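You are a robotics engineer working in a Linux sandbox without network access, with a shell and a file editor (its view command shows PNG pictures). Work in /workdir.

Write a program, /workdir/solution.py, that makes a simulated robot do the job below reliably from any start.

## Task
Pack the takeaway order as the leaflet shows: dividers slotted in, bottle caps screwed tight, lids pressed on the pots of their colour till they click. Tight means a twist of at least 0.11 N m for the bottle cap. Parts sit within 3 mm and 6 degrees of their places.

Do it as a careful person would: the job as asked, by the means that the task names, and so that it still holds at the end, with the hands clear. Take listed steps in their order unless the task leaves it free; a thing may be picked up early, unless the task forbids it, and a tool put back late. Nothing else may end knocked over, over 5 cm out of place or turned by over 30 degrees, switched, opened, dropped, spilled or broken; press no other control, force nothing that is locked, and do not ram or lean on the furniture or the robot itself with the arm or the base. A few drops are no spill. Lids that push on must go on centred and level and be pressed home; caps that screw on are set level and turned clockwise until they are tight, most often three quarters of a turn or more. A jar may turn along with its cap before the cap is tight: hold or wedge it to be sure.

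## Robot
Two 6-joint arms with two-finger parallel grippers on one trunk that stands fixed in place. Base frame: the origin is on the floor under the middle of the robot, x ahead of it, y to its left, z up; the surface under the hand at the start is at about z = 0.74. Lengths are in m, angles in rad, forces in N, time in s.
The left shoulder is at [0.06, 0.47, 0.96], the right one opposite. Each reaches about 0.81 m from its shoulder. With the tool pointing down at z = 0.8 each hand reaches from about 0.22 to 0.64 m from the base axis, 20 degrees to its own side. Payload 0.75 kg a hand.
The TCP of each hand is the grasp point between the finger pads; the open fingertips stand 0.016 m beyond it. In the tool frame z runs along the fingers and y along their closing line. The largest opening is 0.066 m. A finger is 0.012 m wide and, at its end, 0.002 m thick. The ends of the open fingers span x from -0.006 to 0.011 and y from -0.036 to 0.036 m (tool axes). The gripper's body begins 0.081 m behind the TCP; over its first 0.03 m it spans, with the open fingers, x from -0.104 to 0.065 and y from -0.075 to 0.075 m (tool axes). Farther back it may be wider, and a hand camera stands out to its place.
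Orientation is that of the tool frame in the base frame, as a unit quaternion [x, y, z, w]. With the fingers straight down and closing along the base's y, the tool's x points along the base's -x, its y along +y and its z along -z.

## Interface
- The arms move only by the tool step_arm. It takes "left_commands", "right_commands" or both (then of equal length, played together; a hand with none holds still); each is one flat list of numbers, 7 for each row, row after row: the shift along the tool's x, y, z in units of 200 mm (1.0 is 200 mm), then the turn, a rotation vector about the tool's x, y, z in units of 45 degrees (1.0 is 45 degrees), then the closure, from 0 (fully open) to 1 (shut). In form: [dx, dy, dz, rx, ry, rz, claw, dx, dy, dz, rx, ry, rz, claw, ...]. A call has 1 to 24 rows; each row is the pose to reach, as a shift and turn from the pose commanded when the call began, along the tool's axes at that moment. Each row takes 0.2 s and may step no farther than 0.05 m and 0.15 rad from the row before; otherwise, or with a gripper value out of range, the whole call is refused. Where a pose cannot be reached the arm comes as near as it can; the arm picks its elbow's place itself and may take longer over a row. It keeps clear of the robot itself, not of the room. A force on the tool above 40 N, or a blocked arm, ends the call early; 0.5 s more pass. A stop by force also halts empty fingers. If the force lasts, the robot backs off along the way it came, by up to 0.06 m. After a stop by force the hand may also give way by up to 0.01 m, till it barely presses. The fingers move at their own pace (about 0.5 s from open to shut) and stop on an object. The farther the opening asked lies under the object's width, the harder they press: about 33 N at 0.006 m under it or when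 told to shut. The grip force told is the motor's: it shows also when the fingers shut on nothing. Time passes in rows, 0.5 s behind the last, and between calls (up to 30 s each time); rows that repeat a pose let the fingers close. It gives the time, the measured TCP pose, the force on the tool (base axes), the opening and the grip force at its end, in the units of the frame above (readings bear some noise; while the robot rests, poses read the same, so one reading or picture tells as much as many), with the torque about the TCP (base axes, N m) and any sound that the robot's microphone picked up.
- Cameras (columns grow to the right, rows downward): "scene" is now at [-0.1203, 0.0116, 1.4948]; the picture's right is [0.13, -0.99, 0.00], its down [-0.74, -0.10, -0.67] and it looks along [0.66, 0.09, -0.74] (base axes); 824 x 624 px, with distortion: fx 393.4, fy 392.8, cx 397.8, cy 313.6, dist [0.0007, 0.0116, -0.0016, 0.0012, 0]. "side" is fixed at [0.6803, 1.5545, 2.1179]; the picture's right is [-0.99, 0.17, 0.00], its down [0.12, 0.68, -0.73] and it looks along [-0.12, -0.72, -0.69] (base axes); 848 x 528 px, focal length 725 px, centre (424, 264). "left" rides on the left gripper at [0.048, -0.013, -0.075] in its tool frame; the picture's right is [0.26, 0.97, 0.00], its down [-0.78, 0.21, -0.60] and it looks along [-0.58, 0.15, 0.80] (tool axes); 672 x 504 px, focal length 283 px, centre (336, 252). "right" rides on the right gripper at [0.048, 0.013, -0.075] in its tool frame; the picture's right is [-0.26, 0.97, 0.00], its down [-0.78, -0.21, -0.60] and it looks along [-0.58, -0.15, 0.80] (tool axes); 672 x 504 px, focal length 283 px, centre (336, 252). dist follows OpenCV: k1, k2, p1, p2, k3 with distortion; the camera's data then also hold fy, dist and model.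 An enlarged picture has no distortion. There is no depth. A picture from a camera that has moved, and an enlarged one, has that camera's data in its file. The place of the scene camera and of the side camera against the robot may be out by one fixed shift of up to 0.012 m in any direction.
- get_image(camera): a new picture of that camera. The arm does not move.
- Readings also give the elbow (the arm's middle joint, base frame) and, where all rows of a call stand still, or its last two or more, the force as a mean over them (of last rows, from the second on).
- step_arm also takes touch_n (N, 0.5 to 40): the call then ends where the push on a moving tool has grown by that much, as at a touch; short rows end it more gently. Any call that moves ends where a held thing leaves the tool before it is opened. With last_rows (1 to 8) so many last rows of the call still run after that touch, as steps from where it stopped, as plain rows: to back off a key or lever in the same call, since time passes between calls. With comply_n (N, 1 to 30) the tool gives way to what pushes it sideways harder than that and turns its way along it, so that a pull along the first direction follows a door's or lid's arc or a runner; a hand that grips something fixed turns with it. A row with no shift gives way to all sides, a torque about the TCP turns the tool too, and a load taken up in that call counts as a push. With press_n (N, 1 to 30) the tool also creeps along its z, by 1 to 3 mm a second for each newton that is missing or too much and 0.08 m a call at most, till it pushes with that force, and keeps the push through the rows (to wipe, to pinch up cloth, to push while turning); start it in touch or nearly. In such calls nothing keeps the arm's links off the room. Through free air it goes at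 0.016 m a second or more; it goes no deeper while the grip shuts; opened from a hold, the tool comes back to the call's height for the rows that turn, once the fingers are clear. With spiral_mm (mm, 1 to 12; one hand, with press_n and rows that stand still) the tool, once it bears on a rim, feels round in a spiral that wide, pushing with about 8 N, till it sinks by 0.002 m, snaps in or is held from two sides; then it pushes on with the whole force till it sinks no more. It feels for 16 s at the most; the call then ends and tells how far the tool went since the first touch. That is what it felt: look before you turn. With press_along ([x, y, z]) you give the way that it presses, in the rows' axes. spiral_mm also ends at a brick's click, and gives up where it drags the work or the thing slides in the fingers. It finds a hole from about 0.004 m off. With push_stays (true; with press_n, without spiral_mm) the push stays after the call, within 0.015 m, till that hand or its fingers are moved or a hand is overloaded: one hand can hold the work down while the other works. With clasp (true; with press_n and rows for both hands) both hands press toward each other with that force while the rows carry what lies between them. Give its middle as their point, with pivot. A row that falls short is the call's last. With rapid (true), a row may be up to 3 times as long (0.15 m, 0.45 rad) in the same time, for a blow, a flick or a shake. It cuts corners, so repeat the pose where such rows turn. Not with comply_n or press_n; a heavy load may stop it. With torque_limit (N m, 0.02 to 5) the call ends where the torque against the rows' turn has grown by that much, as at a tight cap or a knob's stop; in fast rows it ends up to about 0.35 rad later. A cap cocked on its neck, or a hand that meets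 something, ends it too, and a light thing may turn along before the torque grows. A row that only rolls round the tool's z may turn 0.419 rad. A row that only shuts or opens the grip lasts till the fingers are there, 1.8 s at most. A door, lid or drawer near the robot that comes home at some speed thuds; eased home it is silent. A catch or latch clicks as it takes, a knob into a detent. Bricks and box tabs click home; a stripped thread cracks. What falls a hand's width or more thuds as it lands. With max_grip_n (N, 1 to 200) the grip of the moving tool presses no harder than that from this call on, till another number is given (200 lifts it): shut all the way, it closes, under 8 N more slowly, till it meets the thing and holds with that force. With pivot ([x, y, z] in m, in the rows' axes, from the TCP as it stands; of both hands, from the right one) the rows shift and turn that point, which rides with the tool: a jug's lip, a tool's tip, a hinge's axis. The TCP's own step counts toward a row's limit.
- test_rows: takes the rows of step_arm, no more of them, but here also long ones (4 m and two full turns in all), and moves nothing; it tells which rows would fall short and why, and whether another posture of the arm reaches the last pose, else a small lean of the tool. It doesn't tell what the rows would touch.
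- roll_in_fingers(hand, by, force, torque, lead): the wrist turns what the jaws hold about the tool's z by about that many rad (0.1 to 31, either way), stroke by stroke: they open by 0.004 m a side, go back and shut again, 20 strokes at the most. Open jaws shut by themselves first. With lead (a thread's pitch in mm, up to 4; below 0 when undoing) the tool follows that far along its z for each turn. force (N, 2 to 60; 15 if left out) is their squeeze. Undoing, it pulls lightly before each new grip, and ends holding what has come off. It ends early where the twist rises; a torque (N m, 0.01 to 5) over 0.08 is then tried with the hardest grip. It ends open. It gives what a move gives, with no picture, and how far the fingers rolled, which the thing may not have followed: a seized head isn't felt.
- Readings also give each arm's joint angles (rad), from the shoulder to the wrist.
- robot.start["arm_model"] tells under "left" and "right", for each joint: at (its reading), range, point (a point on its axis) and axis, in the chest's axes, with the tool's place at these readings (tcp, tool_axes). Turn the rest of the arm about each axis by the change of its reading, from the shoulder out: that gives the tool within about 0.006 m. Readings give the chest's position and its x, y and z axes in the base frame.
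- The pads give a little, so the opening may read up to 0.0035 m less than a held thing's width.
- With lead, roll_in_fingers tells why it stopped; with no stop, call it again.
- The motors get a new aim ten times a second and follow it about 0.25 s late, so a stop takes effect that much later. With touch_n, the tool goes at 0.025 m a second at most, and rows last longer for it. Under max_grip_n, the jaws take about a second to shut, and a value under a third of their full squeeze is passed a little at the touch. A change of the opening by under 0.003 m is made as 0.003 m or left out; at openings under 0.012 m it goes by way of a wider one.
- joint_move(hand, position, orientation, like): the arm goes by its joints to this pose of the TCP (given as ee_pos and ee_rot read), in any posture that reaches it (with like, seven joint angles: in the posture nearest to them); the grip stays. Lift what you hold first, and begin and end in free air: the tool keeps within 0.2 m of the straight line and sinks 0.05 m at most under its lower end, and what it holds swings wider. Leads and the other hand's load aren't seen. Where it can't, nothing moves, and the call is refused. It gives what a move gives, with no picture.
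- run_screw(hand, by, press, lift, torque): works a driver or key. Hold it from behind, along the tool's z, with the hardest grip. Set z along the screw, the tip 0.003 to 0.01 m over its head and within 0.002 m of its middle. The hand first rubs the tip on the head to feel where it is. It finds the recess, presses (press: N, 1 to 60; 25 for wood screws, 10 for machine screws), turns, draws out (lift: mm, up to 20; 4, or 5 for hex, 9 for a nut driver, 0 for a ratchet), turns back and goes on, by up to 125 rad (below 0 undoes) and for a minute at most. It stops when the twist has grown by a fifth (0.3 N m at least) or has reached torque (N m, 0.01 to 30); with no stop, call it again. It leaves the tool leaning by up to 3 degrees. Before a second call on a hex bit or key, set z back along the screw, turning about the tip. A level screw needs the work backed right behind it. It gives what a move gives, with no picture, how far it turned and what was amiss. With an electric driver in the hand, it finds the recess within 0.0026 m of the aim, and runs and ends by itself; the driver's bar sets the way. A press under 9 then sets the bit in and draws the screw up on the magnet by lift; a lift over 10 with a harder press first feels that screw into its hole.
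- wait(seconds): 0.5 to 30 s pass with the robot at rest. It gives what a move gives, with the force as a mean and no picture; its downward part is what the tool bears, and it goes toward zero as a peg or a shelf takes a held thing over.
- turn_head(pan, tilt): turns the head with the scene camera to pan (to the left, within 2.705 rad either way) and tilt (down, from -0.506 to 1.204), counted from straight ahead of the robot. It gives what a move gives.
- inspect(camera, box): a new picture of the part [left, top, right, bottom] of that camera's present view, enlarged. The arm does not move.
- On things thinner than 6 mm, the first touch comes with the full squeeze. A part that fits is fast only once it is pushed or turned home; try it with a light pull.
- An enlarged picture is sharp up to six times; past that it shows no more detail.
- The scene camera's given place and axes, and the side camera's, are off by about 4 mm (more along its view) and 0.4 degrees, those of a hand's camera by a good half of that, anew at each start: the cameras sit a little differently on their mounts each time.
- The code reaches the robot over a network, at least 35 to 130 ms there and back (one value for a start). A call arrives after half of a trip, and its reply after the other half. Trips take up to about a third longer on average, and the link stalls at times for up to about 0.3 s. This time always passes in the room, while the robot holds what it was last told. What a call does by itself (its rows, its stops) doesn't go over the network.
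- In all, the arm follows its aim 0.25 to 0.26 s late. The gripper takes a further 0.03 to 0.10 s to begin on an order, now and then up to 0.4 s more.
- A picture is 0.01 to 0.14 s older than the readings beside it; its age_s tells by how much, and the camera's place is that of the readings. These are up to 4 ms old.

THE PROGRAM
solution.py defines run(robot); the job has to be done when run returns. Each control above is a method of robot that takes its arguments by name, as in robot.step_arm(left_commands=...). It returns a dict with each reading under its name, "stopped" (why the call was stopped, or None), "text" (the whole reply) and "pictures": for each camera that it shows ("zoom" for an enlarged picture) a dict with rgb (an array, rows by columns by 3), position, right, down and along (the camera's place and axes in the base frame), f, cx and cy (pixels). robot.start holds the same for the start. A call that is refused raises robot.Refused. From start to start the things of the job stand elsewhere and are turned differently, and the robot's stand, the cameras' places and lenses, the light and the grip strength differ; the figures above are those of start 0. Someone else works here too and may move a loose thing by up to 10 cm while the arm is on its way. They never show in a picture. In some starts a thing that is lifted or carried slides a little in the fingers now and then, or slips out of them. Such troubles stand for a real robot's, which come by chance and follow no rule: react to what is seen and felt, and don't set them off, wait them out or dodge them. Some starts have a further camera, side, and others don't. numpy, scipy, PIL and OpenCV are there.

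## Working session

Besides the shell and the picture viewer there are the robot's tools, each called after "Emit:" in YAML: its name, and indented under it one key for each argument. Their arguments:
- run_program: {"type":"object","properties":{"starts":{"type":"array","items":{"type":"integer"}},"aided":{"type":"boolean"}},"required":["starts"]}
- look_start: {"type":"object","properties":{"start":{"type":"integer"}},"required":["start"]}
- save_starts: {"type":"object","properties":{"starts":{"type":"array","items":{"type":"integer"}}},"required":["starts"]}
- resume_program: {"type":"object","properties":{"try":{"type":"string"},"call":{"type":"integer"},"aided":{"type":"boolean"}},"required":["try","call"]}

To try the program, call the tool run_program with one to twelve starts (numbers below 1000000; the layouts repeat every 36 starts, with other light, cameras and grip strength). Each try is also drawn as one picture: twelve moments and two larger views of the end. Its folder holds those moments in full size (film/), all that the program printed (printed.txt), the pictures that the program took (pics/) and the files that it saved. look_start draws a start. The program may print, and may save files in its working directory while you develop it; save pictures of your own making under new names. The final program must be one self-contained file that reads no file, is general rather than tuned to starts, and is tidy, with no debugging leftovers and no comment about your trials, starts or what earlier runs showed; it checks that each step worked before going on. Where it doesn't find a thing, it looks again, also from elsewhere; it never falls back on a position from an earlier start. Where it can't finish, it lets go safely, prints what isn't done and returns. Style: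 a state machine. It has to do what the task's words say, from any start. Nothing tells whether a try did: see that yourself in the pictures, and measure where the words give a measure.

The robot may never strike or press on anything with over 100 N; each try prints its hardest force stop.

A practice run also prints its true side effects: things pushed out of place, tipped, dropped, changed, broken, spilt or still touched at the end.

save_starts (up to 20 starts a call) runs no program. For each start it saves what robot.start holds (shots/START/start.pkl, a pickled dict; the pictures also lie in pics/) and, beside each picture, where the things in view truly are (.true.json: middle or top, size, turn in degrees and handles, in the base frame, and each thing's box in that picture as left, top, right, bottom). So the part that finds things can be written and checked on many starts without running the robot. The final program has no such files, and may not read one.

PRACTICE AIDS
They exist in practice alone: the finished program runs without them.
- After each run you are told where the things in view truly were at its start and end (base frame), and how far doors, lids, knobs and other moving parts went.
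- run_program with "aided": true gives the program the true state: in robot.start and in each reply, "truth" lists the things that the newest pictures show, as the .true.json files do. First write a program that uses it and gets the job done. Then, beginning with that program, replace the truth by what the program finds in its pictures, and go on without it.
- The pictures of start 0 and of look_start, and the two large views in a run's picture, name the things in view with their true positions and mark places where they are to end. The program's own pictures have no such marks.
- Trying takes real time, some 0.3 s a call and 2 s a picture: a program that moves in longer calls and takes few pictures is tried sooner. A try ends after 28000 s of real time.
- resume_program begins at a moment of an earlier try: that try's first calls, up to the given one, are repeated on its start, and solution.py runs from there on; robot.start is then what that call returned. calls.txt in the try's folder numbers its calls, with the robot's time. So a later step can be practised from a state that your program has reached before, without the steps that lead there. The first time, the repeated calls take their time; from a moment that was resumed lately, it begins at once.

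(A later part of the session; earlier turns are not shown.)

View /workdir/runs/002_start0/pics/001_zoom.png

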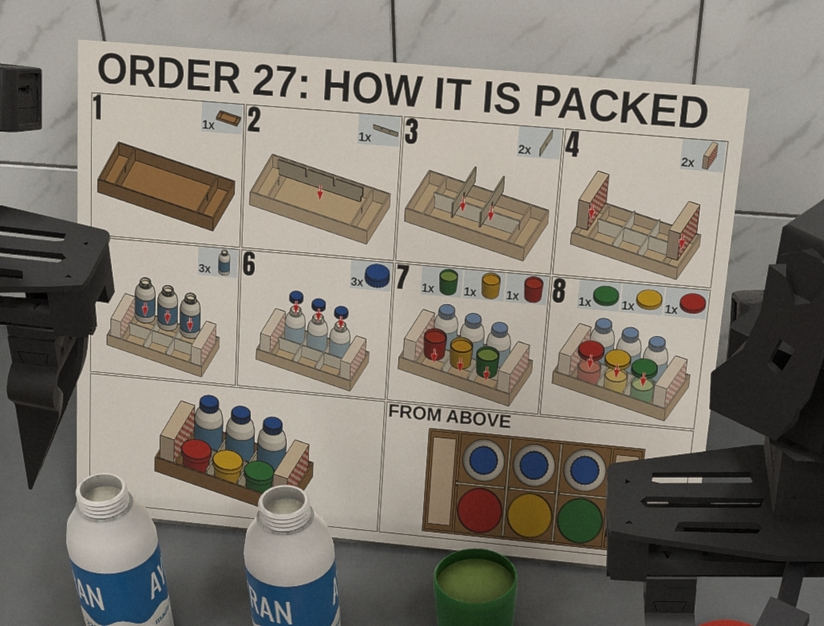

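View /workdir/runs/002_start0/pics/004_zoom.png

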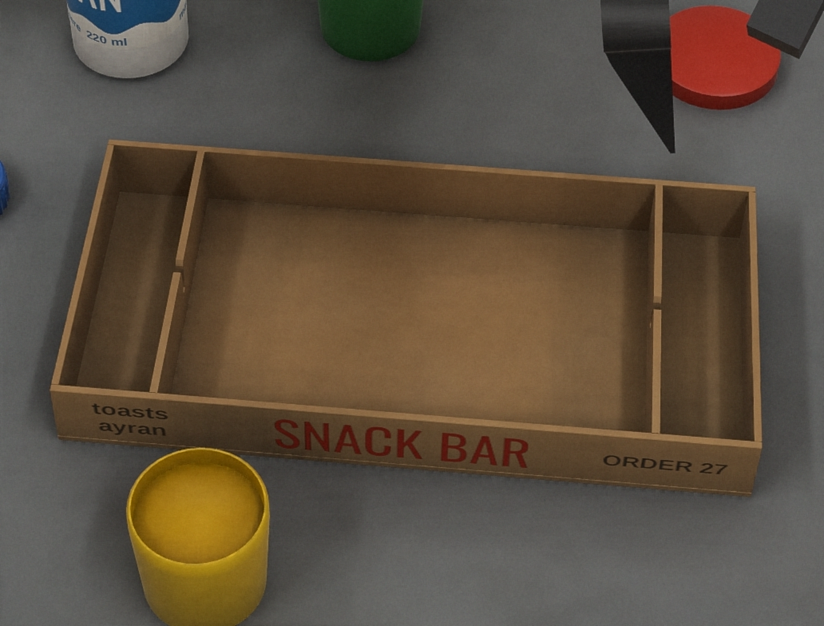

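View /workdir/runs/002_start0/pics/005_zoom.png

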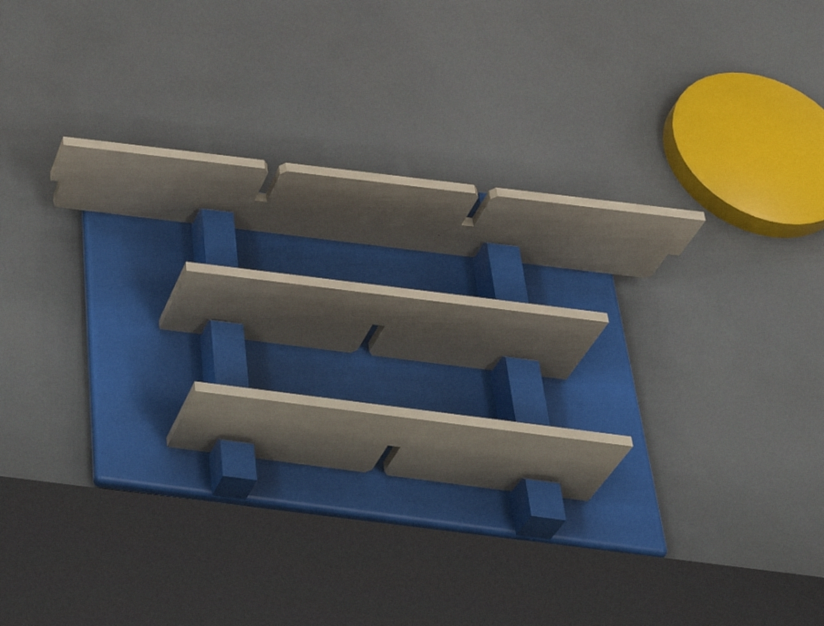

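View /workdir/runs/002_start0/film.png

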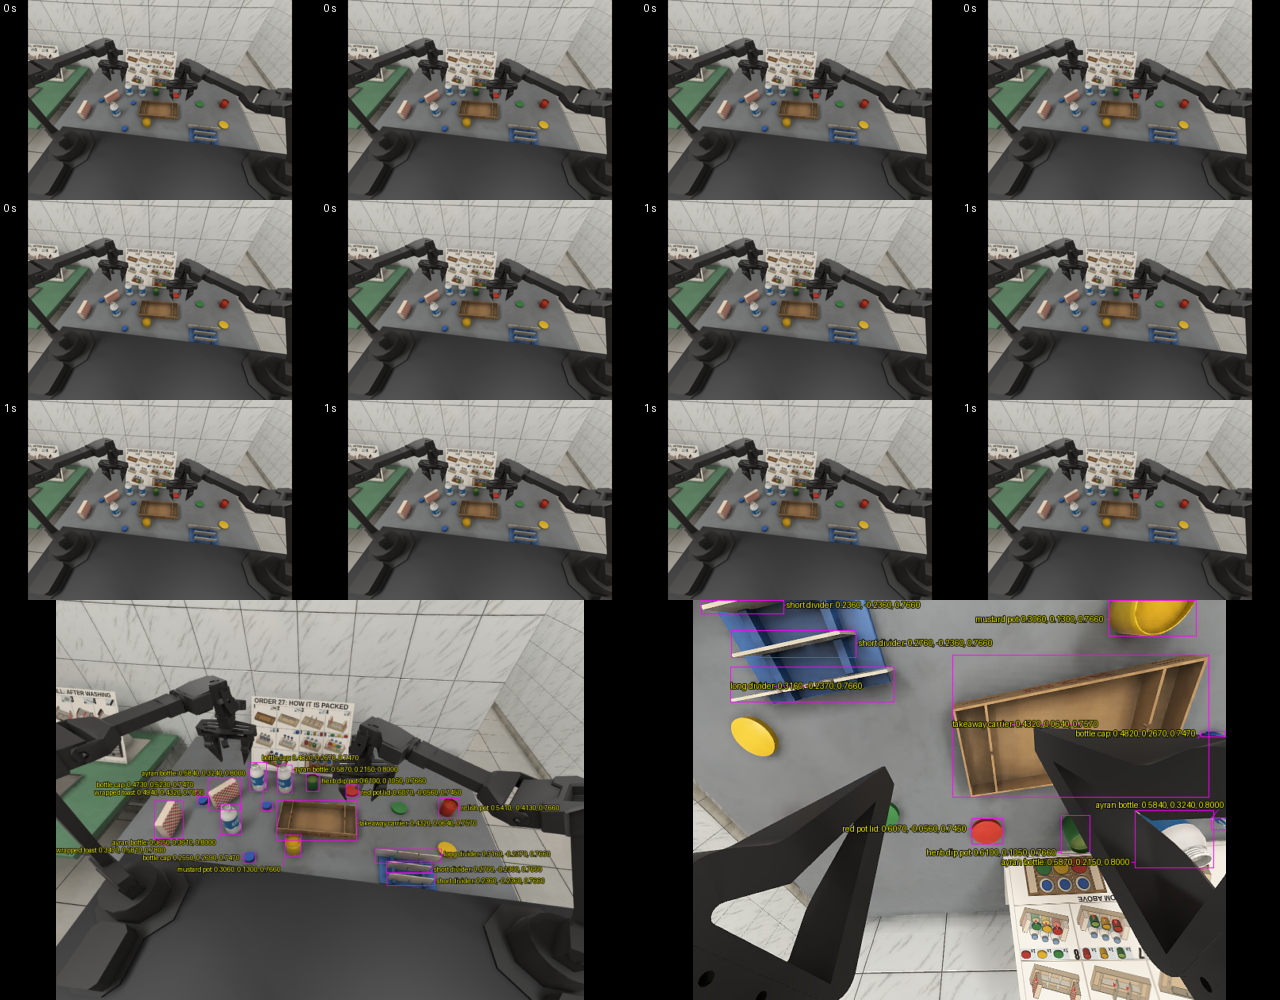

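```bash
cd /workdir; cat > /tmp/m.py <<'E'
import pickle, numpy as np, json
from PIL import Image
ims=[]
for s in range(18):
    d=pickle.load(open(f'shots/{s}/start.pkl','rb'))
    p=d['pictures']
    print(s, list(p.keys()), {k:(p[k]['rgb'].shape,p[k]['f']) for k in p}, d['head pan, tilt'], np.round(p['scene']['position'],3), d['chest position'], d['left_ee_pos'], d['right_ee_pos'])
    ims.append(p['scene']['rgb'])
for k in range(3):
    W=Image.new('RGB',(3*700,2*440))
    for i in range(6):
        W.paste(Image.fromarray(ims[k*6+i]).crop((60,80,760,520)),((i%3)*700,(i//3)*440))
    W.save(f'/tmp/m{k}.png')
for s in range(18):
    th={}
    import glob
    for f in glob.glob(f'shots/{s}/pics/*.true.json'):
        for t in json.load(open(f))['things']:
            th[(t['name'],tuple(t['centre']))]=t
    print('--',s)
    print('; '.join(f"{t['name']} {t['centre'][0]:.3f},{t['centre'][1]:.3f},{t['foot_top_z'][0]:.3f} y{t['yaw']:.0f}" for t in th.values()))
    print({t['name']:t['size'] for t in th.values()})
E
python3 /tmp/m.py
```

```text
0 ['scene', 'right', 'left', 'side'] {'scene': ((624, 824, 3), 393.4), 'right': ((504, 672, 3), 282.9), 'left': ((504, 672, 3), 282.9), 'side': ((528, 848, 3), 725.3)} [0.133, 0.841] [-0.12   0.012  1.495] [-0.0, -0.0, 0.9601] [0.4105, 0.308, 1.0318] [0.3483, -0.052, 0.9884]
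1 ['scene', 'right', 'left', 'side'] {'scene': ((624, 824, 3), 397.4), 'right': ((504, 672, 3), 282.9), 'left': ((504, 672, 3), 282.9), 'side': ((528, 848, 3), 725.3)} [0.033, 0.805] [-0.118  0.003  1.498] [-0.0001, 0.0003, 0.9601] [0.4185, 0.2472, 1.0132] [0.3321, -0.1181, 1.006]
2 ['scene', 'right', 'left', 'side'] {'scene': ((624, 824, 3), 366.6), 'right': ((504, 672, 3), 282.9), 'left': ((504, 672, 3), 282.9), 'side': ((528, 848, 3), 666.6)} [0.037, 0.764] [-0.115  0.003  1.502] [-0.0, -0.0002, 0.96] [0.3127, 0.1643, 1.0444] [0.332, -0.1192, 1.0087]
3 ['scene', 'right', 'left', 'side'] {'scene': ((624, 824, 3), 342.5), 'right': ((504, 672, 3), 282.9), 'left': ((504, 672, 3), 282.9), 'side': ((528, 848, 3), 725.3)} [0.117, 0.86] [-0.121  0.01   1.493] [0.0, -0.0001, 0.9601] [0.3916, 0.2169, 1.0017] [0.3343, -0.1124, 1.0491]
4 ['scene', 'right', 'left', 'side'] {'scene': ((624, 824, 3), 383.6), 'right': ((504, 672, 3), 282.9), 'left': ((504, 672, 3), 282.9), 'side': ((528, 848, 3), 693.8)} [0.199, 0.764] [-0.117  0.018  1.502] [-0.0, 0.0001, 0.9598] [0.342, 0.2888, 1.0277] [0.3446, -0.0738, 0.9924]
5 ['scene', 'right', 'left', 'side'] {'scene': ((624, 824, 3), 408.9), 'right': ((504, 672, 3), 282.9), 'left': ((504, 672, 3), 282.9), 'side': ((528, 848, 3), 707.2)} [0.162, 0.916] [-0.125  0.013  1.488] [-0.0, -0.0, 0.9602] [0.3871, 0.3922, 0.9982] [0.285, -0.0442, 1.071]
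6 ['scene', 'right', 'left', 'side'] {'scene': ((624, 824, 3), 320.0), 'right': ((504, 672, 3), 282.9), 'left': ((504, 672, 3), 282.9), 'side': ((528, 848, 3), 725.3)} [0.162, 1.084] [-0.138  0.011  1.476] [0.0001, 0.0, 0.96] [0.3311, 0.1218, 1.0042] [0.317, -0.1554, 1.0199]
7 ['scene', 'right', 'left', 'side'] {'scene': ((624, 824, 3), 323.8), 'right': ((504, 672, 3), 282.9), 'left': ((504, 672, 3), 282.9), 'side': ((528, 848, 3), 725.3)} [0.162, 0.757] [-0.116  0.015  1.502] [-0.0, -0.0001, 0.96] [0.3347, 0.1098, 1.0013] [0.3582, -0.2135, 0.9963]
8 ['scene', 'right', 'left', 'side'] {'scene': ((624, 824, 3), 423.9), 'right': ((504, 672, 3), 282.9), 'left': ((504, 672, 3), 282.9), 'side': ((528, 848, 3), 725.3)} [0.093, 0.735] [-0.114  0.009  1.504] [-0.0, -0.0001, 0.96] [0.389, 0.1478, 0.954] [0.3338, -0.1139, 1.0375]
9 ['scene', 'right', 'left', 'side'] {'scene': ((624, 824, 3), 308.9), 'right': ((504, 672, 3), 282.9), 'left': ((504, 672, 3), 282.9), 'side': ((528, 848, 3), 725.3)} [0.374, 1.08] [-0.141  0.026  1.476] [0.0001, -0.0001, 0.9598] [0.3575, 0.2161, 1.0436] [0.3404, -0.0898, 0.983]
10 ['scene', 'right', 'left', 'side'] {'scene': ((624, 824, 3), 394.4), 'right': ((504, 672, 3), 282.9), 'left': ((504, 672, 3), 282.9), 'side': ((528, 848, 3), 725.3)} [0.272, 0.913] [-0.127  0.022  1.489] [0.0001, 0.0, 0.9599] [0.324, 0.1398, 0.9991] [0.3377, -0.101, 1.021]
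11 ['scene', 'right', 'left', 'side'] {'scene': ((624, 824, 3), 383.5), 'right': ((504, 672, 3), 282.9), 'left': ((504, 672, 3), 282.9), 'side': ((528, 848, 3), 725.3)} [0.017, 1.025] [-1.32e-01  1.00e-03  1.48e+00] [-0.0, -0.0, 0.96] [0.3415, 0.0882, 1.0318] [0.3758, -0.2544, 0.9844]
12 ['scene', 'right', 'left', 'side'] {'scene': ((624, 824, 3), 345.2), 'right': ((504, 672, 3), 282.9), 'left': ((504, 672, 3), 282.9), 'side': ((528, 848, 3), 725.3)} [0.049, 1.047] [-0.134  0.004  1.478] [-0.0, -0.0, 0.9599] [0.3433, 0.0781, 1.0003] [0.3244, -0.139, 1.0615]
13 ['scene', 'right', 'left', 'side'] {'scene': ((624, 824, 3), 433.8), 'right': ((504, 672, 3), 282.9), 'left': ((504, 672, 3), 282.9), 'side': ((528, 848, 3), 711.1)} [0.026, 0.946] [-0.126  0.002  1.486] [0.0, 0.0002, 0.9601] [0.3715, 0.1911, 1.0299] [0.2704, -0.0993, 1.0555]
14 ['scene', 'right', 'left', 'side'] {'scene': ((624, 824, 3), 349.6), 'right': ((504, 672, 3), 282.9), 'left': ((504, 672, 3), 282.9), 'side': ((528, 848, 3), 580.7)} [0.173, 0.932] [-0.127  0.014  1.487] [-0.0, 0.0001, 0.9598] [0.4251, 0.2479, 0.9804] [0.3368, -0.104, 0.98]
15 ['scene', 'right', 'left', 'side'] {'scene': ((624, 824, 3), 312.3), 'right': ((504, 672, 3), 282.9), 'left': ((504, 672, 3), 282.9), 'side': ((528, 848, 3), 708.3)} [-0.023, 0.766] [-0.115 -0.002  1.502] [-0.0001, 0.0001, 0.9597] [0.3892, 0.1479, 0.9741] [0.3668, -0.1994, 1.037]
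16 ['scene', 'right', 'left', 'side'] {'scene': ((624, 824, 3), 313.6), 'right': ((504, 672, 3), 282.9), 'left': ((504, 672, 3), 282.9), 'side': ((528, 848, 3), 725.3)} [0.14, 0.805] [-0.118  0.012  1.498] [-0.0001, 0.0, 0.96] [0.2794, 0.0731, 1.0635] [0.2663, -0.1116, 1.076]
17 ['scene', 'right', 'left', 'side'] {'scene': ((624, 824, 3), 400.5), 'right': ((504, 672, 3), 282.9), 'left': ((504, 672, 3), 282.9), 'side': ((528, 848, 3), 687.5)} [-0.082, 0.981] [-0.129 -0.006  1.483] [-0.0002, -0.0, 0.9599] [0.3795, 0.2277, 1.0416] [0.3418, -0.0861, 1.0062]
-- 0
takeaway carrier 0.432,0.064,0.740 y-88; long divider 0.316,-0.237,0.747 y-90; short divider 0.236,-0.236,0.747 y-90; short divider 0.276,-0.236,0.747 y-90; ayran bottle 0.584,0.324,0.740 y28; ayran bottle 0.587,0.215,0.740 y-137; ayran bottle 0.365,0.361,0.740 y178; relish pot 0.541,-0.413,0.740 y166; mustard pot 0.306,0.130,0.740 y0; herb dip pot 0.610,0.105,0.740 y36; wrapped toast 0.494,0.432,0.740 y145; wrapped toast 0.347,0.581,0.740 y-175; bottle cap 0.255,0.269,0.740 y109; bottle cap 0.482,0.267,0.740 y-45; bottle cap 0.473,0.523,0.740 y-158; red pot lid 0.607,-0.056,0.740 y24
{'takeaway carrier': [0.276, 0.133, 0.034], 'long divider': [0.198, 0.003, 0.038], 'short divider': [0.126, 0.003, 0.038], 'ayran bottle': [0.054, 0.054, 0.12], 'relish pot': [0.052, 0.052, 0.052], 'mustard pot': [0.052, 0.052, 0.052], 'herb dip pot': [0.052, 0.052, 0.052], 'wrapped toast': [0.112, 0.029, 0.08], 'bottle cap': [0.037, 0.037, 0.015], 'red pot lid': [0.059, 0.059, 0.01]}
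-- 1
takeaway carrier 0.436,0.111,0.740 y68; long divider 0.457,-0.250,0.747 y-81; short divider 0.377,-0.262,0.747 y-81; short divider 0.417,-0.256,0.747 y-81; ayran bottle 0.646,0.246,0.740 y55; ayran bottle 0.685,0.366,0.740 y-28; ayran bottle 0.571,0.547,0.740 y-49; relish pot 0.648,-0.111,0.740 y118; mustard pot 0.674,-0.354,0.740 y179; herb dip pot 0.533,-0.097,0.740 y132; wrapped toast 0.542,0.390,0.740 y-94; wrapped toast 0.386,0.367,0.740 y-8; bottle cap 0.475,0.443,0.740 y112; bottle cap 0.308,0.442,0.740 y19; bottle cap 0.372,0.500,0.740 y-167; red pot lid 0.548,-0.265,0.740 y-163
{'takeaway carrier': [0.276, 0.133, 0.034], 'long divider': [0.198, 0.003, 0.038], 'short divider': [0.126, 0.003, 0.038], 'ayran bottle': [0.054, 0.054, 0.12], 'relish pot': [0.052, 0.052, 0.052], 'mustard pot': [0.052, 0.052, 0.052], 'herb dip pot': [0.052, 0.052, 0.052], 'wrapped toast': [0.112, 0.029, 0.08], 'bottle cap': [0.037, 0.037, 0.015], 'red pot lid': [0.059, 0.059, 0.01]}
-- 2
takeaway carrier 0.395,0.096,0.740 y152; long divider 0.316,-0.210,0.747 y-89; short divider 0.236,-0.211,0.747 y-89; short divider 0.276,-0.211,0.747 y-89; ayran bottle 0.391,0.339,0.740 y-87; ayran bottle 0.538,0.324,0.740 y34; ayran bottle 0.284,0.336,0.740 y139; relish pot 0.591,-0.300,0.740 y13; mustard pot 0.623,-0.175,0.740 y-179; herb dip pot 0.511,-0.205,0.740 y-105; wrapped toast 0.414,0.526,0.740 y67; wrapped toast 0.324,0.260,0.740 y-174; bottle cap 0.643,0.416,0.740 y-56; bottle cap 0.456,0.419,0.740 y87; bottle cap 0.268,0.433,0.740 y-77; red pot lid 0.419,-0.219,0.740 y-89
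{'takeaway carrier': [0.276, 0.133, 0.034], 'long divider': [0.198, 0.003, 0.038], 'short divider': [0.126, 0.003, 0.038], 'ayran bottle': [0.054, 0.054, 0.12], 'relish pot': [0.052, 0.052, 0.052], 'mustard pot': [0.052, 0.052, 0.052], 'herb dip pot': [0.052, 0.052, 0.052], 'wrapped toast': [0.112, 0.029, 0.08], 'bottle cap': [0.037, 0.037, 0.015], 'red pot lid': [0.059, 0.059, 0.01]}
-- 3
takeaway carrier 0.498,0.028,0.740 y-90; long divider 0.332,-0.189,0.747 y-98; short divider 0.253,-0.178,0.747 y-98; short divider 0.293,-0.183,0.747 y-98; ayran bottle 0.499,0.389,0.740 y-86; ayran bottle 0.420,0.488,0.740 y65; ayran bottle 0.386,0.347,0.740 y-77; relish pot 0.478,-0.338,0.740 y-89; mustard pot 0.529,-0.220,0.740 y69; herb dip pot 0.347,-0.438,0.740 y-1; wrapped toast 0.284,0.335,0.740 y86; wrapped toast 0.646,0.464,0.740 y51; bottle cap 0.376,0.173,0.740 y-108; bottle cap 0.357,0.033,0.740 y96; bottle cap 0.244,0.528,0.740 y62; red pot lid 0.425,-0.259,0.740 y-79
{'takeaway carrier': [0.276, 0.133, 0.034], 'long divider': [0.198, 0.003, 0.038], 'short divider': [0.126, 0.003, 0.038], 'ayran bottle': [0.054, 0.054, 0.12], 'relish pot': [0.052, 0.052, 0.052], 'mustard pot': [0.052, 0.052, 0.052], 'herb dip pot': [0.052, 0.052, 0.052], 'wrapped toast': [0.112, 0.029, 0.08], 'bottle cap': [0.037, 0.037, 0.015], 'red pot lid': [0.059, 0.059, 0.01]}
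-- 4
takeaway carrier 0.499,0.131,0.740 y-83; long divider 0.382,-0.182,0.747 y-96; short divider 0.303,-0.173,0.747 y-96; short divider 0.343,-0.177,0.747 y-96; ayran bottle 0.536,0.322,0.740 y87; ayran bottle 0.632,0.129,0.740 y152; ayran bottle 0.535,0.619,0.740 y164; relish pot 0.636,-0.406,0.740 y121; mustard pot 0.579,-0.082,0.740 y173; herb dip pot 0.519,-0.258,0.740 y-66; wrapped toast 0.352,0.332,0.740 y-161; wrapped toast 0.388,0.513,0.740 y-139; bottle cap 0.391,0.426,0.740 y90; bottle cap 0.374,0.257,0.740 y126; bottle cap 0.296,0.453,0.740 y166; red pot lid 0.366,-0.027,0.740 y9
{'takeaway carrier': [0.276, 0.133, 0.034], 'long divider': [0.198, 0.003, 0.038], 'short divider': [0.126, 0.003, 0.038], 'ayran bottle': [0.054, 0.054, 0.12], 'relish pot': [0.052, 0.052, 0.052], 'mustard pot': [0.052, 0.052, 0.052], 'herb dip pot': [0.052, 0.052, 0.052], 'wrapped toast': [0.112, 0.029, 0.08], 'bottle cap': [0.037, 0.037, 0.015], 'red pot lid': [0.059, 0.059, 0.01]}
-- 5
takeaway carrier 0.368,0.169,0.740 y15; long divider 0.314,-0.222,0.747 y-97; short divider 0.234,-0.213,0.747 y-97; short divider 0.274,-0.217,0.747 y-97; ayran bottle 0.528,0.333,0.740 y36; ayran bottle 0.362,0.598,0.740 y-150; ayran bottle 0.588,0.137,0.740 y-47; relish pot 0.509,-0.210,0.740 y21; mustard pot 0.550,-0.028,0.740 y-10; herb dip pot 0.339,-0.396,0.740 y95; wrapped toast 0.306,0.358,0.740 y-81; wrapped toast 0.643,0.392,0.740 y-155; bottle cap 0.467,0.467,0.740 y-122; bottle cap 0.392,0.467,0.740 y150; bottle cap 0.560,0.544,0.740 y-142; red pot lid 0.260,-0.038,0.740 y162
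{'takeaway carrier': [0.276, 0.133, 0.034], 'long divider': [0.198, 0.003, 0.038], 'short divider': [0.126, 0.003, 0.038], 'ayran bottle': [0.054, 0.054, 0.12], 'relish pot': [0.052, 0.052, 0.052], 'mustard pot': [0.052, 0.052, 0.052], 'herb dip pot': [0.052, 0.052, 0.052], 'wrapped toast': [0.112, 0.029, 0.08], 'bottle cap': [0.037, 0.037, 0.015], 'red pot lid': [0.059, 0.059, 0.01]}
-- 6
takeaway carrier 0.433,-0.006,0.740 y-86; long divider 0.328,-0.281,0.747 y-88; short divider 0.248,-0.285,0.747 y-88; short divider 0.288,-0.283,0.747 y-88; ayran bottle 0.533,0.249,0.740 y-108; ayran bottle 0.594,0.148,0.740 y123; ayran bottle 0.708,0.345,0.740 y41; relish pot 0.419,-0.339,0.740 y-151; mustard pot 0.581,-0.148,0.740 y-45; herb dip pot 0.457,-0.228,0.740 y101; wrapped toast 0.384,0.274,0.740 y180; wrapped toast 0.413,0.429,0.740 y159; bottle cap 0.370,0.175,0.740 y83; bottle cap 0.308,-0.016,0.740 y-79; bottle cap 0.309,0.122,0.740 y29; red pot lid 0.307,-0.084,0.740 y-2
{'takeaway carrier': [0.276, 0.133, 0.034], 'long divider': [0.198, 0.003, 0.038], 'short divider': [0.126, 0.003, 0.038], 'ayran bottle': [0.054, 0.054, 0.12], 'relish pot': [0.052, 0.052, 0.052], 'mustard pot': [0.052, 0.052, 0.052], 'herb dip pot': [0.052, 0.052, 0.052], 'wrapped toast': [0.112, 0.029, 0.08], 'bottle cap': [0.037, 0.037, 0.015], 'red pot lid': [0.059, 0.059, 0.01]}
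-- 7
takeaway carrier 0.437,0.035,0.740 y-90; long divider 0.316,-0.291,0.747 y-90; short divider 0.236,-0.291,0.747 y-90; short divider 0.276,-0.291,0.747 y-90; ayran bottle 0.584,0.165,0.740 y-63; ayran bottle 0.551,0.529,0.740 y-47; ayran bottle 0.398,0.462,0.740 y155; relish pot 0.488,-0.356,0.740 y-1; mustard pot 0.589,-0.434,0.740 y-18; herb dip pot 0.553,-0.100,0.740 y77; wrapped toast 0.456,0.261,0.740 y9; wrapped toast 0.686,0.302,0.740 y-125; bottle cap 0.296,0.178,0.740 y-139; bottle cap 0.367,0.362,0.740 y-90; bottle cap 0.519,0.430,0.740 y-113; red pot lid 0.465,-0.162,0.740 y-3
{'takeaway carrier': [0.276, 0.133, 0.034], 'long divider': [0.198, 0.003, 0.038], 'short divider': [0.126, 0.003, 0.038], 'ayran bottle': [0.054, 0.054, 0.12], 'relish pot': [0.052, 0.052, 0.052], 'mustard pot': [0.052, 0.052, 0.052], 'herb dip pot': [0.052, 0.052, 0.052], 'wrapped toast': [0.112, 0.029, 0.08], 'bottle cap': [0.037, 0.037, 0.015], 'red pot lid': [0.059, 0.059, 0.01]}
-- 8
takeaway carrier 0.484,0.068,0.740 y15; long divider 0.459,-0.156,0.747 y-72; short divider 0.383,-0.181,0.747 y-72; short divider 0.421,-0.168,0.747 y-72; ayran bottle 0.616,0.314,0.740 y-104; ayran bottle 0.524,0.486,0.740 y-141; ayran bottle 0.608,0.225,0.740 y-154; relish pot 0.611,-0.450,0.740 y-180; mustard pot 0.761,-0.364,0.740 y-131; herb dip pot 0.627,-0.196,0.740 y173; wrapped toast 0.373,0.333,0.740 y-27; wrapped toast 0.780,0.373,0.740 y-112; bottle cap 0.479,0.225,0.740 y-122; bottle cap 0.474,0.406,0.740 y179; bottle cap 0.485,0.309,0.740 y98; red pot lid 0.598,-0.119,0.740 y179
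{'takeaway carrier': [0.276, 0.133, 0.034], 'long divider': [0.198, 0.003, 0.038], 'short divider': [0.126, 0.003, 0.038], 'ayran bottle': [0.054, 0.054, 0.12], 'relish pot': [0.052, 0.052, 0.052], 'mustard pot': [0.052, 0.052, 0.052], 'herb dip pot': [0.052, 0.052, 0.052], 'wrapped toast': [0.112, 0.029, 0.08], 'bottle cap': [0.037, 0.037, 0.015], 'red pot lid': [0.059, 0.059, 0.01]}
-- 9
takeaway carrier 0.456,0.255,0.740 y-177; long divider 0.339,-0.097,0.747 y-91; short divider 0.259,-0.096,0.747 y-91; short divider 0.299,-0.097,0.747 y-91; ayran bottle 0.564,0.077,0.740 y3; ayran bottle 0.506,0.448,0.740 y-164; ayran bottle 0.557,0.643,0.740 y52; relish pot 0.505,-0.323,0.740 y-10; mustard pot 0.678,-0.203,0.740 y85; herb dip pot 0.572,-0.012,0.740 y-116; wrapped toast 0.329,0.496,0.740 y53; wrapped toast 0.329,0.594,0.740 y170; bottle cap 0.236,0.275,0.740 y-171; bottle cap 0.393,0.681,0.740 y63; bottle cap 0.282,0.707,0.740 y55; red pot lid 0.418,-0.023,0.740 y155
{'takeaway carrier': [0.276, 0.133, 0.034], 'long divider': [0.198, 0.003, 0.038], 'short divider': [0.126, 0.003, 0.038], 'ayran bottle': [0.054, 0.054, 0.12], 'relish pot': [0.052, 0.052, 0.052], 'mustard pot': [0.052, 0.052, 0.052], 'herb dip pot': [0.052, 0.052, 0.052], 'wrapped toast': [0.112, 0.029, 0.08], 'bottle cap': [0.037, 0.037, 0.015], 'red pot lid': [0.059, 0.059, 0.01]}
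-- 10
takeaway carrier 0.426,0.134,0.740 y-94; long divider 0.306,-0.187,0.747 y-95; short divider 0.227,-0.180,0.747 y-95; short divider 0.267,-0.184,0.747 y-95; ayran bottle 0.291,0.143,0.740 y-36; ayran bottle 0.628,0.464,0.740 y14; ayran bottle 0.590,0.560,0.740 y-112; relish pot 0.679,-0.259,0.740 y-93; mustard pot 0.397,-0.102,0.740 y113; herb dip pot 0.549,-0.136,0.740 y146; wrapped toast 0.583,0.346,0.740 y-104; wrapped toast 0.448,0.471,0.740 y-12; bottle cap 0.587,0.173,0.740 y149; bottle cap 0.249,0.573,0.740 y-134; bottle cap 0.368,0.617,0.740 y12; red pot lid 0.464,-0.210,0.740 y-95
{'takeaway carrier': [0.276, 0.133, 0.034], 'long divider': [0.198, 0.003, 0.038], 'short divider': [0.126, 0.003, 0.038], 'ayran bottle': [0.054, 0.054, 0.12], 'relish pot': [0.052, 0.052, 0.052], 'mustard pot': [0.052, 0.052, 0.052], 'herb dip pot': [0.052, 0.052, 0.052], 'wrapped toast': [0.112, 0.029, 0.08], 'bottle cap': [0.037, 0.037, 0.015], 'red pot lid': [0.059, 0.059, 0.01]}
-- 11
takeaway carrier 0.396,-0.010,0.740 y-91; long divider 0.339,-0.298,0.747 y-87; short divider 0.259,-0.303,0.747 y-87; short divider 0.299,-0.300,0.747 y-87; ayran bottle 0.509,0.255,0.740 y-121; ayran bottle 0.647,0.355,0.740 y122; ayran bottle 0.436,0.379,0.740 y16; relish pot 0.430,-0.218,0.740 y-153; mustard pot 0.561,-0.148,0.740 y122; herb dip pot 0.686,-0.360,0.740 y113; wrapped toast 0.325,0.243,0.740 y141; wrapped toast 0.571,0.120,0.740 y81; bottle cap 0.267,0.052,0.740 y-64; bottle cap 0.235,0.474,0.740 y-26; bottle cap 0.297,0.331,0.740 y147; red pot lid 0.258,-0.159,0.740 y-106
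{'takeaway carrier': [0.276, 0.133, 0.034], 'long divider': [0.198, 0.003, 0.038], 'short divider': [0.126, 0.003, 0.038], 'ayran bottle': [0.054, 0.054, 0.12], 'relish pot': [0.052, 0.052, 0.052], 'mustard pot': [0.052, 0.052, 0.052], 'herb dip pot': [0.052, 0.052, 0.052], 'wrapped toast': [0.112, 0.029, 0.08], 'bottle cap': [0.037, 0.037, 0.015], 'red pot lid': [0.059, 0.059, 0.01]}
-- 12
takeaway carrier 0.437,0.011,0.740 y-143; long divider 0.284,-0.291,0.747 y-100; short divider 0.205,-0.276,0.747 y-100; short divider 0.245,-0.283,0.747 y-100; ayran bottle 0.400,0.304,0.740 y-113; ayran bottle 0.216,0.405,0.740 y73; ayran bottle 0.489,0.393,0.740 y-17; relish pot 0.468,-0.400,0.740 y-102; mustard pot 0.650,-0.180,0.740 y30; herb dip pot 0.371,-0.447,0.740 y-37; wrapped toast 0.319,0.535,0.740 y-29; wrapped toast 0.261,0.324,0.740 y-9; bottle cap 0.244,-0.071,0.740 y-131; bottle cap 0.394,0.217,0.740 y-4; bottle cap 0.288,0.243,0.740 y-35; red pot lid 0.531,-0.199,0.740 y-160
{'takeaway carrier': [0.276, 0.133, 0.034], 'long divider': [0.198, 0.003, 0.038], 'short divider': [0.126, 0.003, 0.038], 'ayran bottle': [0.054, 0.054, 0.12], 'relish pot': [0.052, 0.052, 0.052], 'mustard pot': [0.052, 0.052, 0.052], 'herb dip pot': [0.052, 0.052, 0.052], 'wrapped toast': [0.112, 0.029, 0.08], 'bottle cap': [0.037, 0.037, 0.015], 'red pot lid': [0.059, 0.059, 0.01]}
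-- 13
takeaway carrier 0.433,0.106,0.740 y-90; long divider 0.340,-0.225,0.747 y-82; short divider 0.261,-0.236,0.747 y-82; short divider 0.301,-0.231,0.747 y-82; ayran bottle 0.589,0.468,0.740 y-84; ayran bottle 0.364,0.436,0.740 y-140; ayran bottle 0.627,0.290,0.740 y142; relish pot 0.429,-0.184,0.740 y-176; mustard pot 0.565,-0.150,0.740 y165; herb dip pot 0.523,-0.258,0.740 y-52; wrapped toast 0.516,0.316,0.740 y-20; wrapped toast 0.301,0.291,0.740 y10; bottle cap 0.252,0.131,0.740 y-133; bottle cap 0.274,0.436,0.740 y0; bottle cap 0.433,0.552,0.740 y-89; red pot lid 0.557,-0.035,0.740 y42
{'takeaway carrier': [0.276, 0.133, 0.034], 'long divider': [0.198, 0.003, 0.038], 'short divider': [0.126, 0.003, 0.038], 'ayran bottle': [0.054, 0.054, 0.12], 'relish pot': [0.052, 0.052, 0.052], 'mustard pot': [0.052, 0.052, 0.052], 'herb dip pot': [0.052, 0.052, 0.052], 'wrapped toast': [0.112, 0.029, 0.08], 'bottle cap': [0.037, 0.037, 0.015], 'red pot lid': [0.059, 0.059, 0.01]}
-- 14
takeaway carrier 0.425,0.167,0.740 y-90; long divider 0.311,-0.087,0.747 y-96; short divider 0.231,-0.079,0.747 y-96; short divider 0.271,-0.083,0.747 y-96; ayran bottle 0.575,0.153,0.740 y162; ayran bottle 0.557,0.482,0.740 y-13; ayran bottle 0.448,0.550,0.740 y-129; relish pot 0.680,-0.234,0.740 y176; mustard pot 0.584,-0.183,0.740 y-123; herb dip pot 0.509,-0.053,0.740 y158; wrapped toast 0.409,0.341,0.740 y178; wrapped toast 0.359,0.438,0.740 y-51; bottle cap 0.266,0.564,0.740 y142; bottle cap 0.363,0.624,0.740 y1; bottle cap 0.287,0.213,0.740 y114; red pot lid 0.388,-0.130,0.740 y-168
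{'takeaway carrier': [0.276, 0.133, 0.034], 'long divider': [0.198, 0.003, 0.038], 'short divider': [0.126, 0.003, 0.038], 'ayran bottle': [0.054, 0.054, 0.12], 'relish pot': [0.052, 0.052, 0.052], 'mustard pot': [0.052, 0.052, 0.052], 'herb dip pot': [0.052, 0.052, 0.052], 'wrapped toast': [0.112, 0.029, 0.08], 'bottle cap': [0.037, 0.037, 0.015], 'red pot lid': [0.059, 0.059, 0.01]}
-- 15
takeaway carrier 0.476,-0.064,0.740 y179; long divider 0.391,-0.296,0.747 y-95; short divider 0.311,-0.289,0.747 y-95; short divider 0.351,-0.292,0.747 y-95; ayran bottle 0.578,0.365,0.740 y121; ayran bottle 0.644,0.114,0.740 y126; ayran bottle 0.480,0.324,0.740 y-171; relish pot 0.557,-0.402,0.740 y105; mustard pot 0.566,-0.225,0.740 y-103; herb dip pot 0.599,-0.303,0.740 y-90; wrapped toast 0.342,0.217,0.740 y-16; wrapped toast 0.331,0.438,0.740 y42; bottle cap 0.564,0.236,0.740 y34; bottle cap 0.604,0.526,0.740 y-3; bottle cap 0.461,0.468,0.740 y-37; red pot lid 0.485,-0.206,0.740 y-80
{'takeaway carrier': [0.276, 0.133, 0.034], 'long divider': [0.198, 0.003, 0.038], 'short divider': [0.126, 0.003, 0.038], 'ayran bottle': [0.054, 0.054, 0.12], 'relish pot': [0.052, 0.052, 0.052], 'mustard pot': [0.052, 0.052, 0.052], 'herb dip pot': [0.052, 0.052, 0.052], 'wrapped toast': [0.112, 0.029, 0.08], 'bottle cap': [0.037, 0.037, 0.015], 'red pot lid': [0.059, 0.059, 0.01]}
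-- 16
takeaway carrier 0.483,0.124,0.740 y91; long divider 0.326,-0.148,0.747 y-93; short divider 0.246,-0.144,0.747 y-93; short divider 0.286,-0.146,0.747 y-93; ayran bottle 0.473,0.339,0.740 y-91; ayran bottle 0.512,0.589,0.740 y81; ayran bottle 0.611,0.331,0.740 y-176; relish pot 0.478,-0.298,0.740 y-101; mustard pot 0.706,-0.310,0.740 y-65; herb dip pot 0.595,-0.235,0.740 y-167; wrapped toast 0.336,0.127,0.740 y23; wrapped toast 0.277,0.470,0.740 y108; bottle cap 0.414,-0.084,0.740 y156; bottle cap 0.354,0.503,0.740 y-141; bottle cap 0.457,0.483,0.740 y60; red pot lid 0.514,-0.211,0.740 y-179
{'takeaway carrier': [0.276, 0.133, 0.034], 'long divider': [0.198, 0.003, 0.038], 'short divider': [0.126, 0.003, 0.038], 'ayran bottle': [0.054, 0.054, 0.12], 'relish pot': [0.052, 0.052, 0.052], 'mustard pot': [0.052, 0.052, 0.052], 'herb dip pot': [0.052, 0.052, 0.052], 'wrapped toast': [0.112, 0.029, 0.08], 'bottle cap': [0.037, 0.037, 0.015], 'red pot lid': [0.059, 0.059, 0.01]}
-- 17
takeaway carrier 0.412,0.074,0.740 y-106; long divider 0.361,-0.268,0.747 y-85; short divider 0.281,-0.275,0.747 y-85; short divider 0.321,-0.272,0.747 y-85; ayran bottle 0.616,0.145,0.740 y-40; ayran bottle 0.406,0.323,0.740 y175; ayran bottle 0.728,0.379,0.740 y-158; relish pot 0.654,-0.373,0.740 y-79; mustard pot 0.642,-0.088,0.740 y65; herb dip pot 0.659,-0.190,0.740 y69; wrapped toast 0.574,-0.049,0.740 y-90; wrapped toast 0.594,0.392,0.740 y-62; bottle cap 0.321,0.441,0.740 y-96; bottle cap 0.563,0.530,0.740 y-132; bottle cap 0.480,0.445,0.740 y-14; red pot lid 0.537,-0.240,0.740 y-127
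{'takeaway carrier': [0.276, 0.133, 0.034], 'long divider': [0.198, 0.003, 0.038], 'short divider': [0.126, 0.003, 0.038], 'ayran bottle': [0.054, 0.054, 0.12], 'relish pot': [0.052, 0.052, 0.052], 'mustard pot': [0.052, 0.052, 0.052], 'herb dip pot': [0.052, 0.052, 0.052], 'wrapped toast': [0.112, 0.029, 0.08], 'bottle cap': [0.037, 0.037, 0.015], 'red pot lid': [0.059, 0.059, 0.01]}
```

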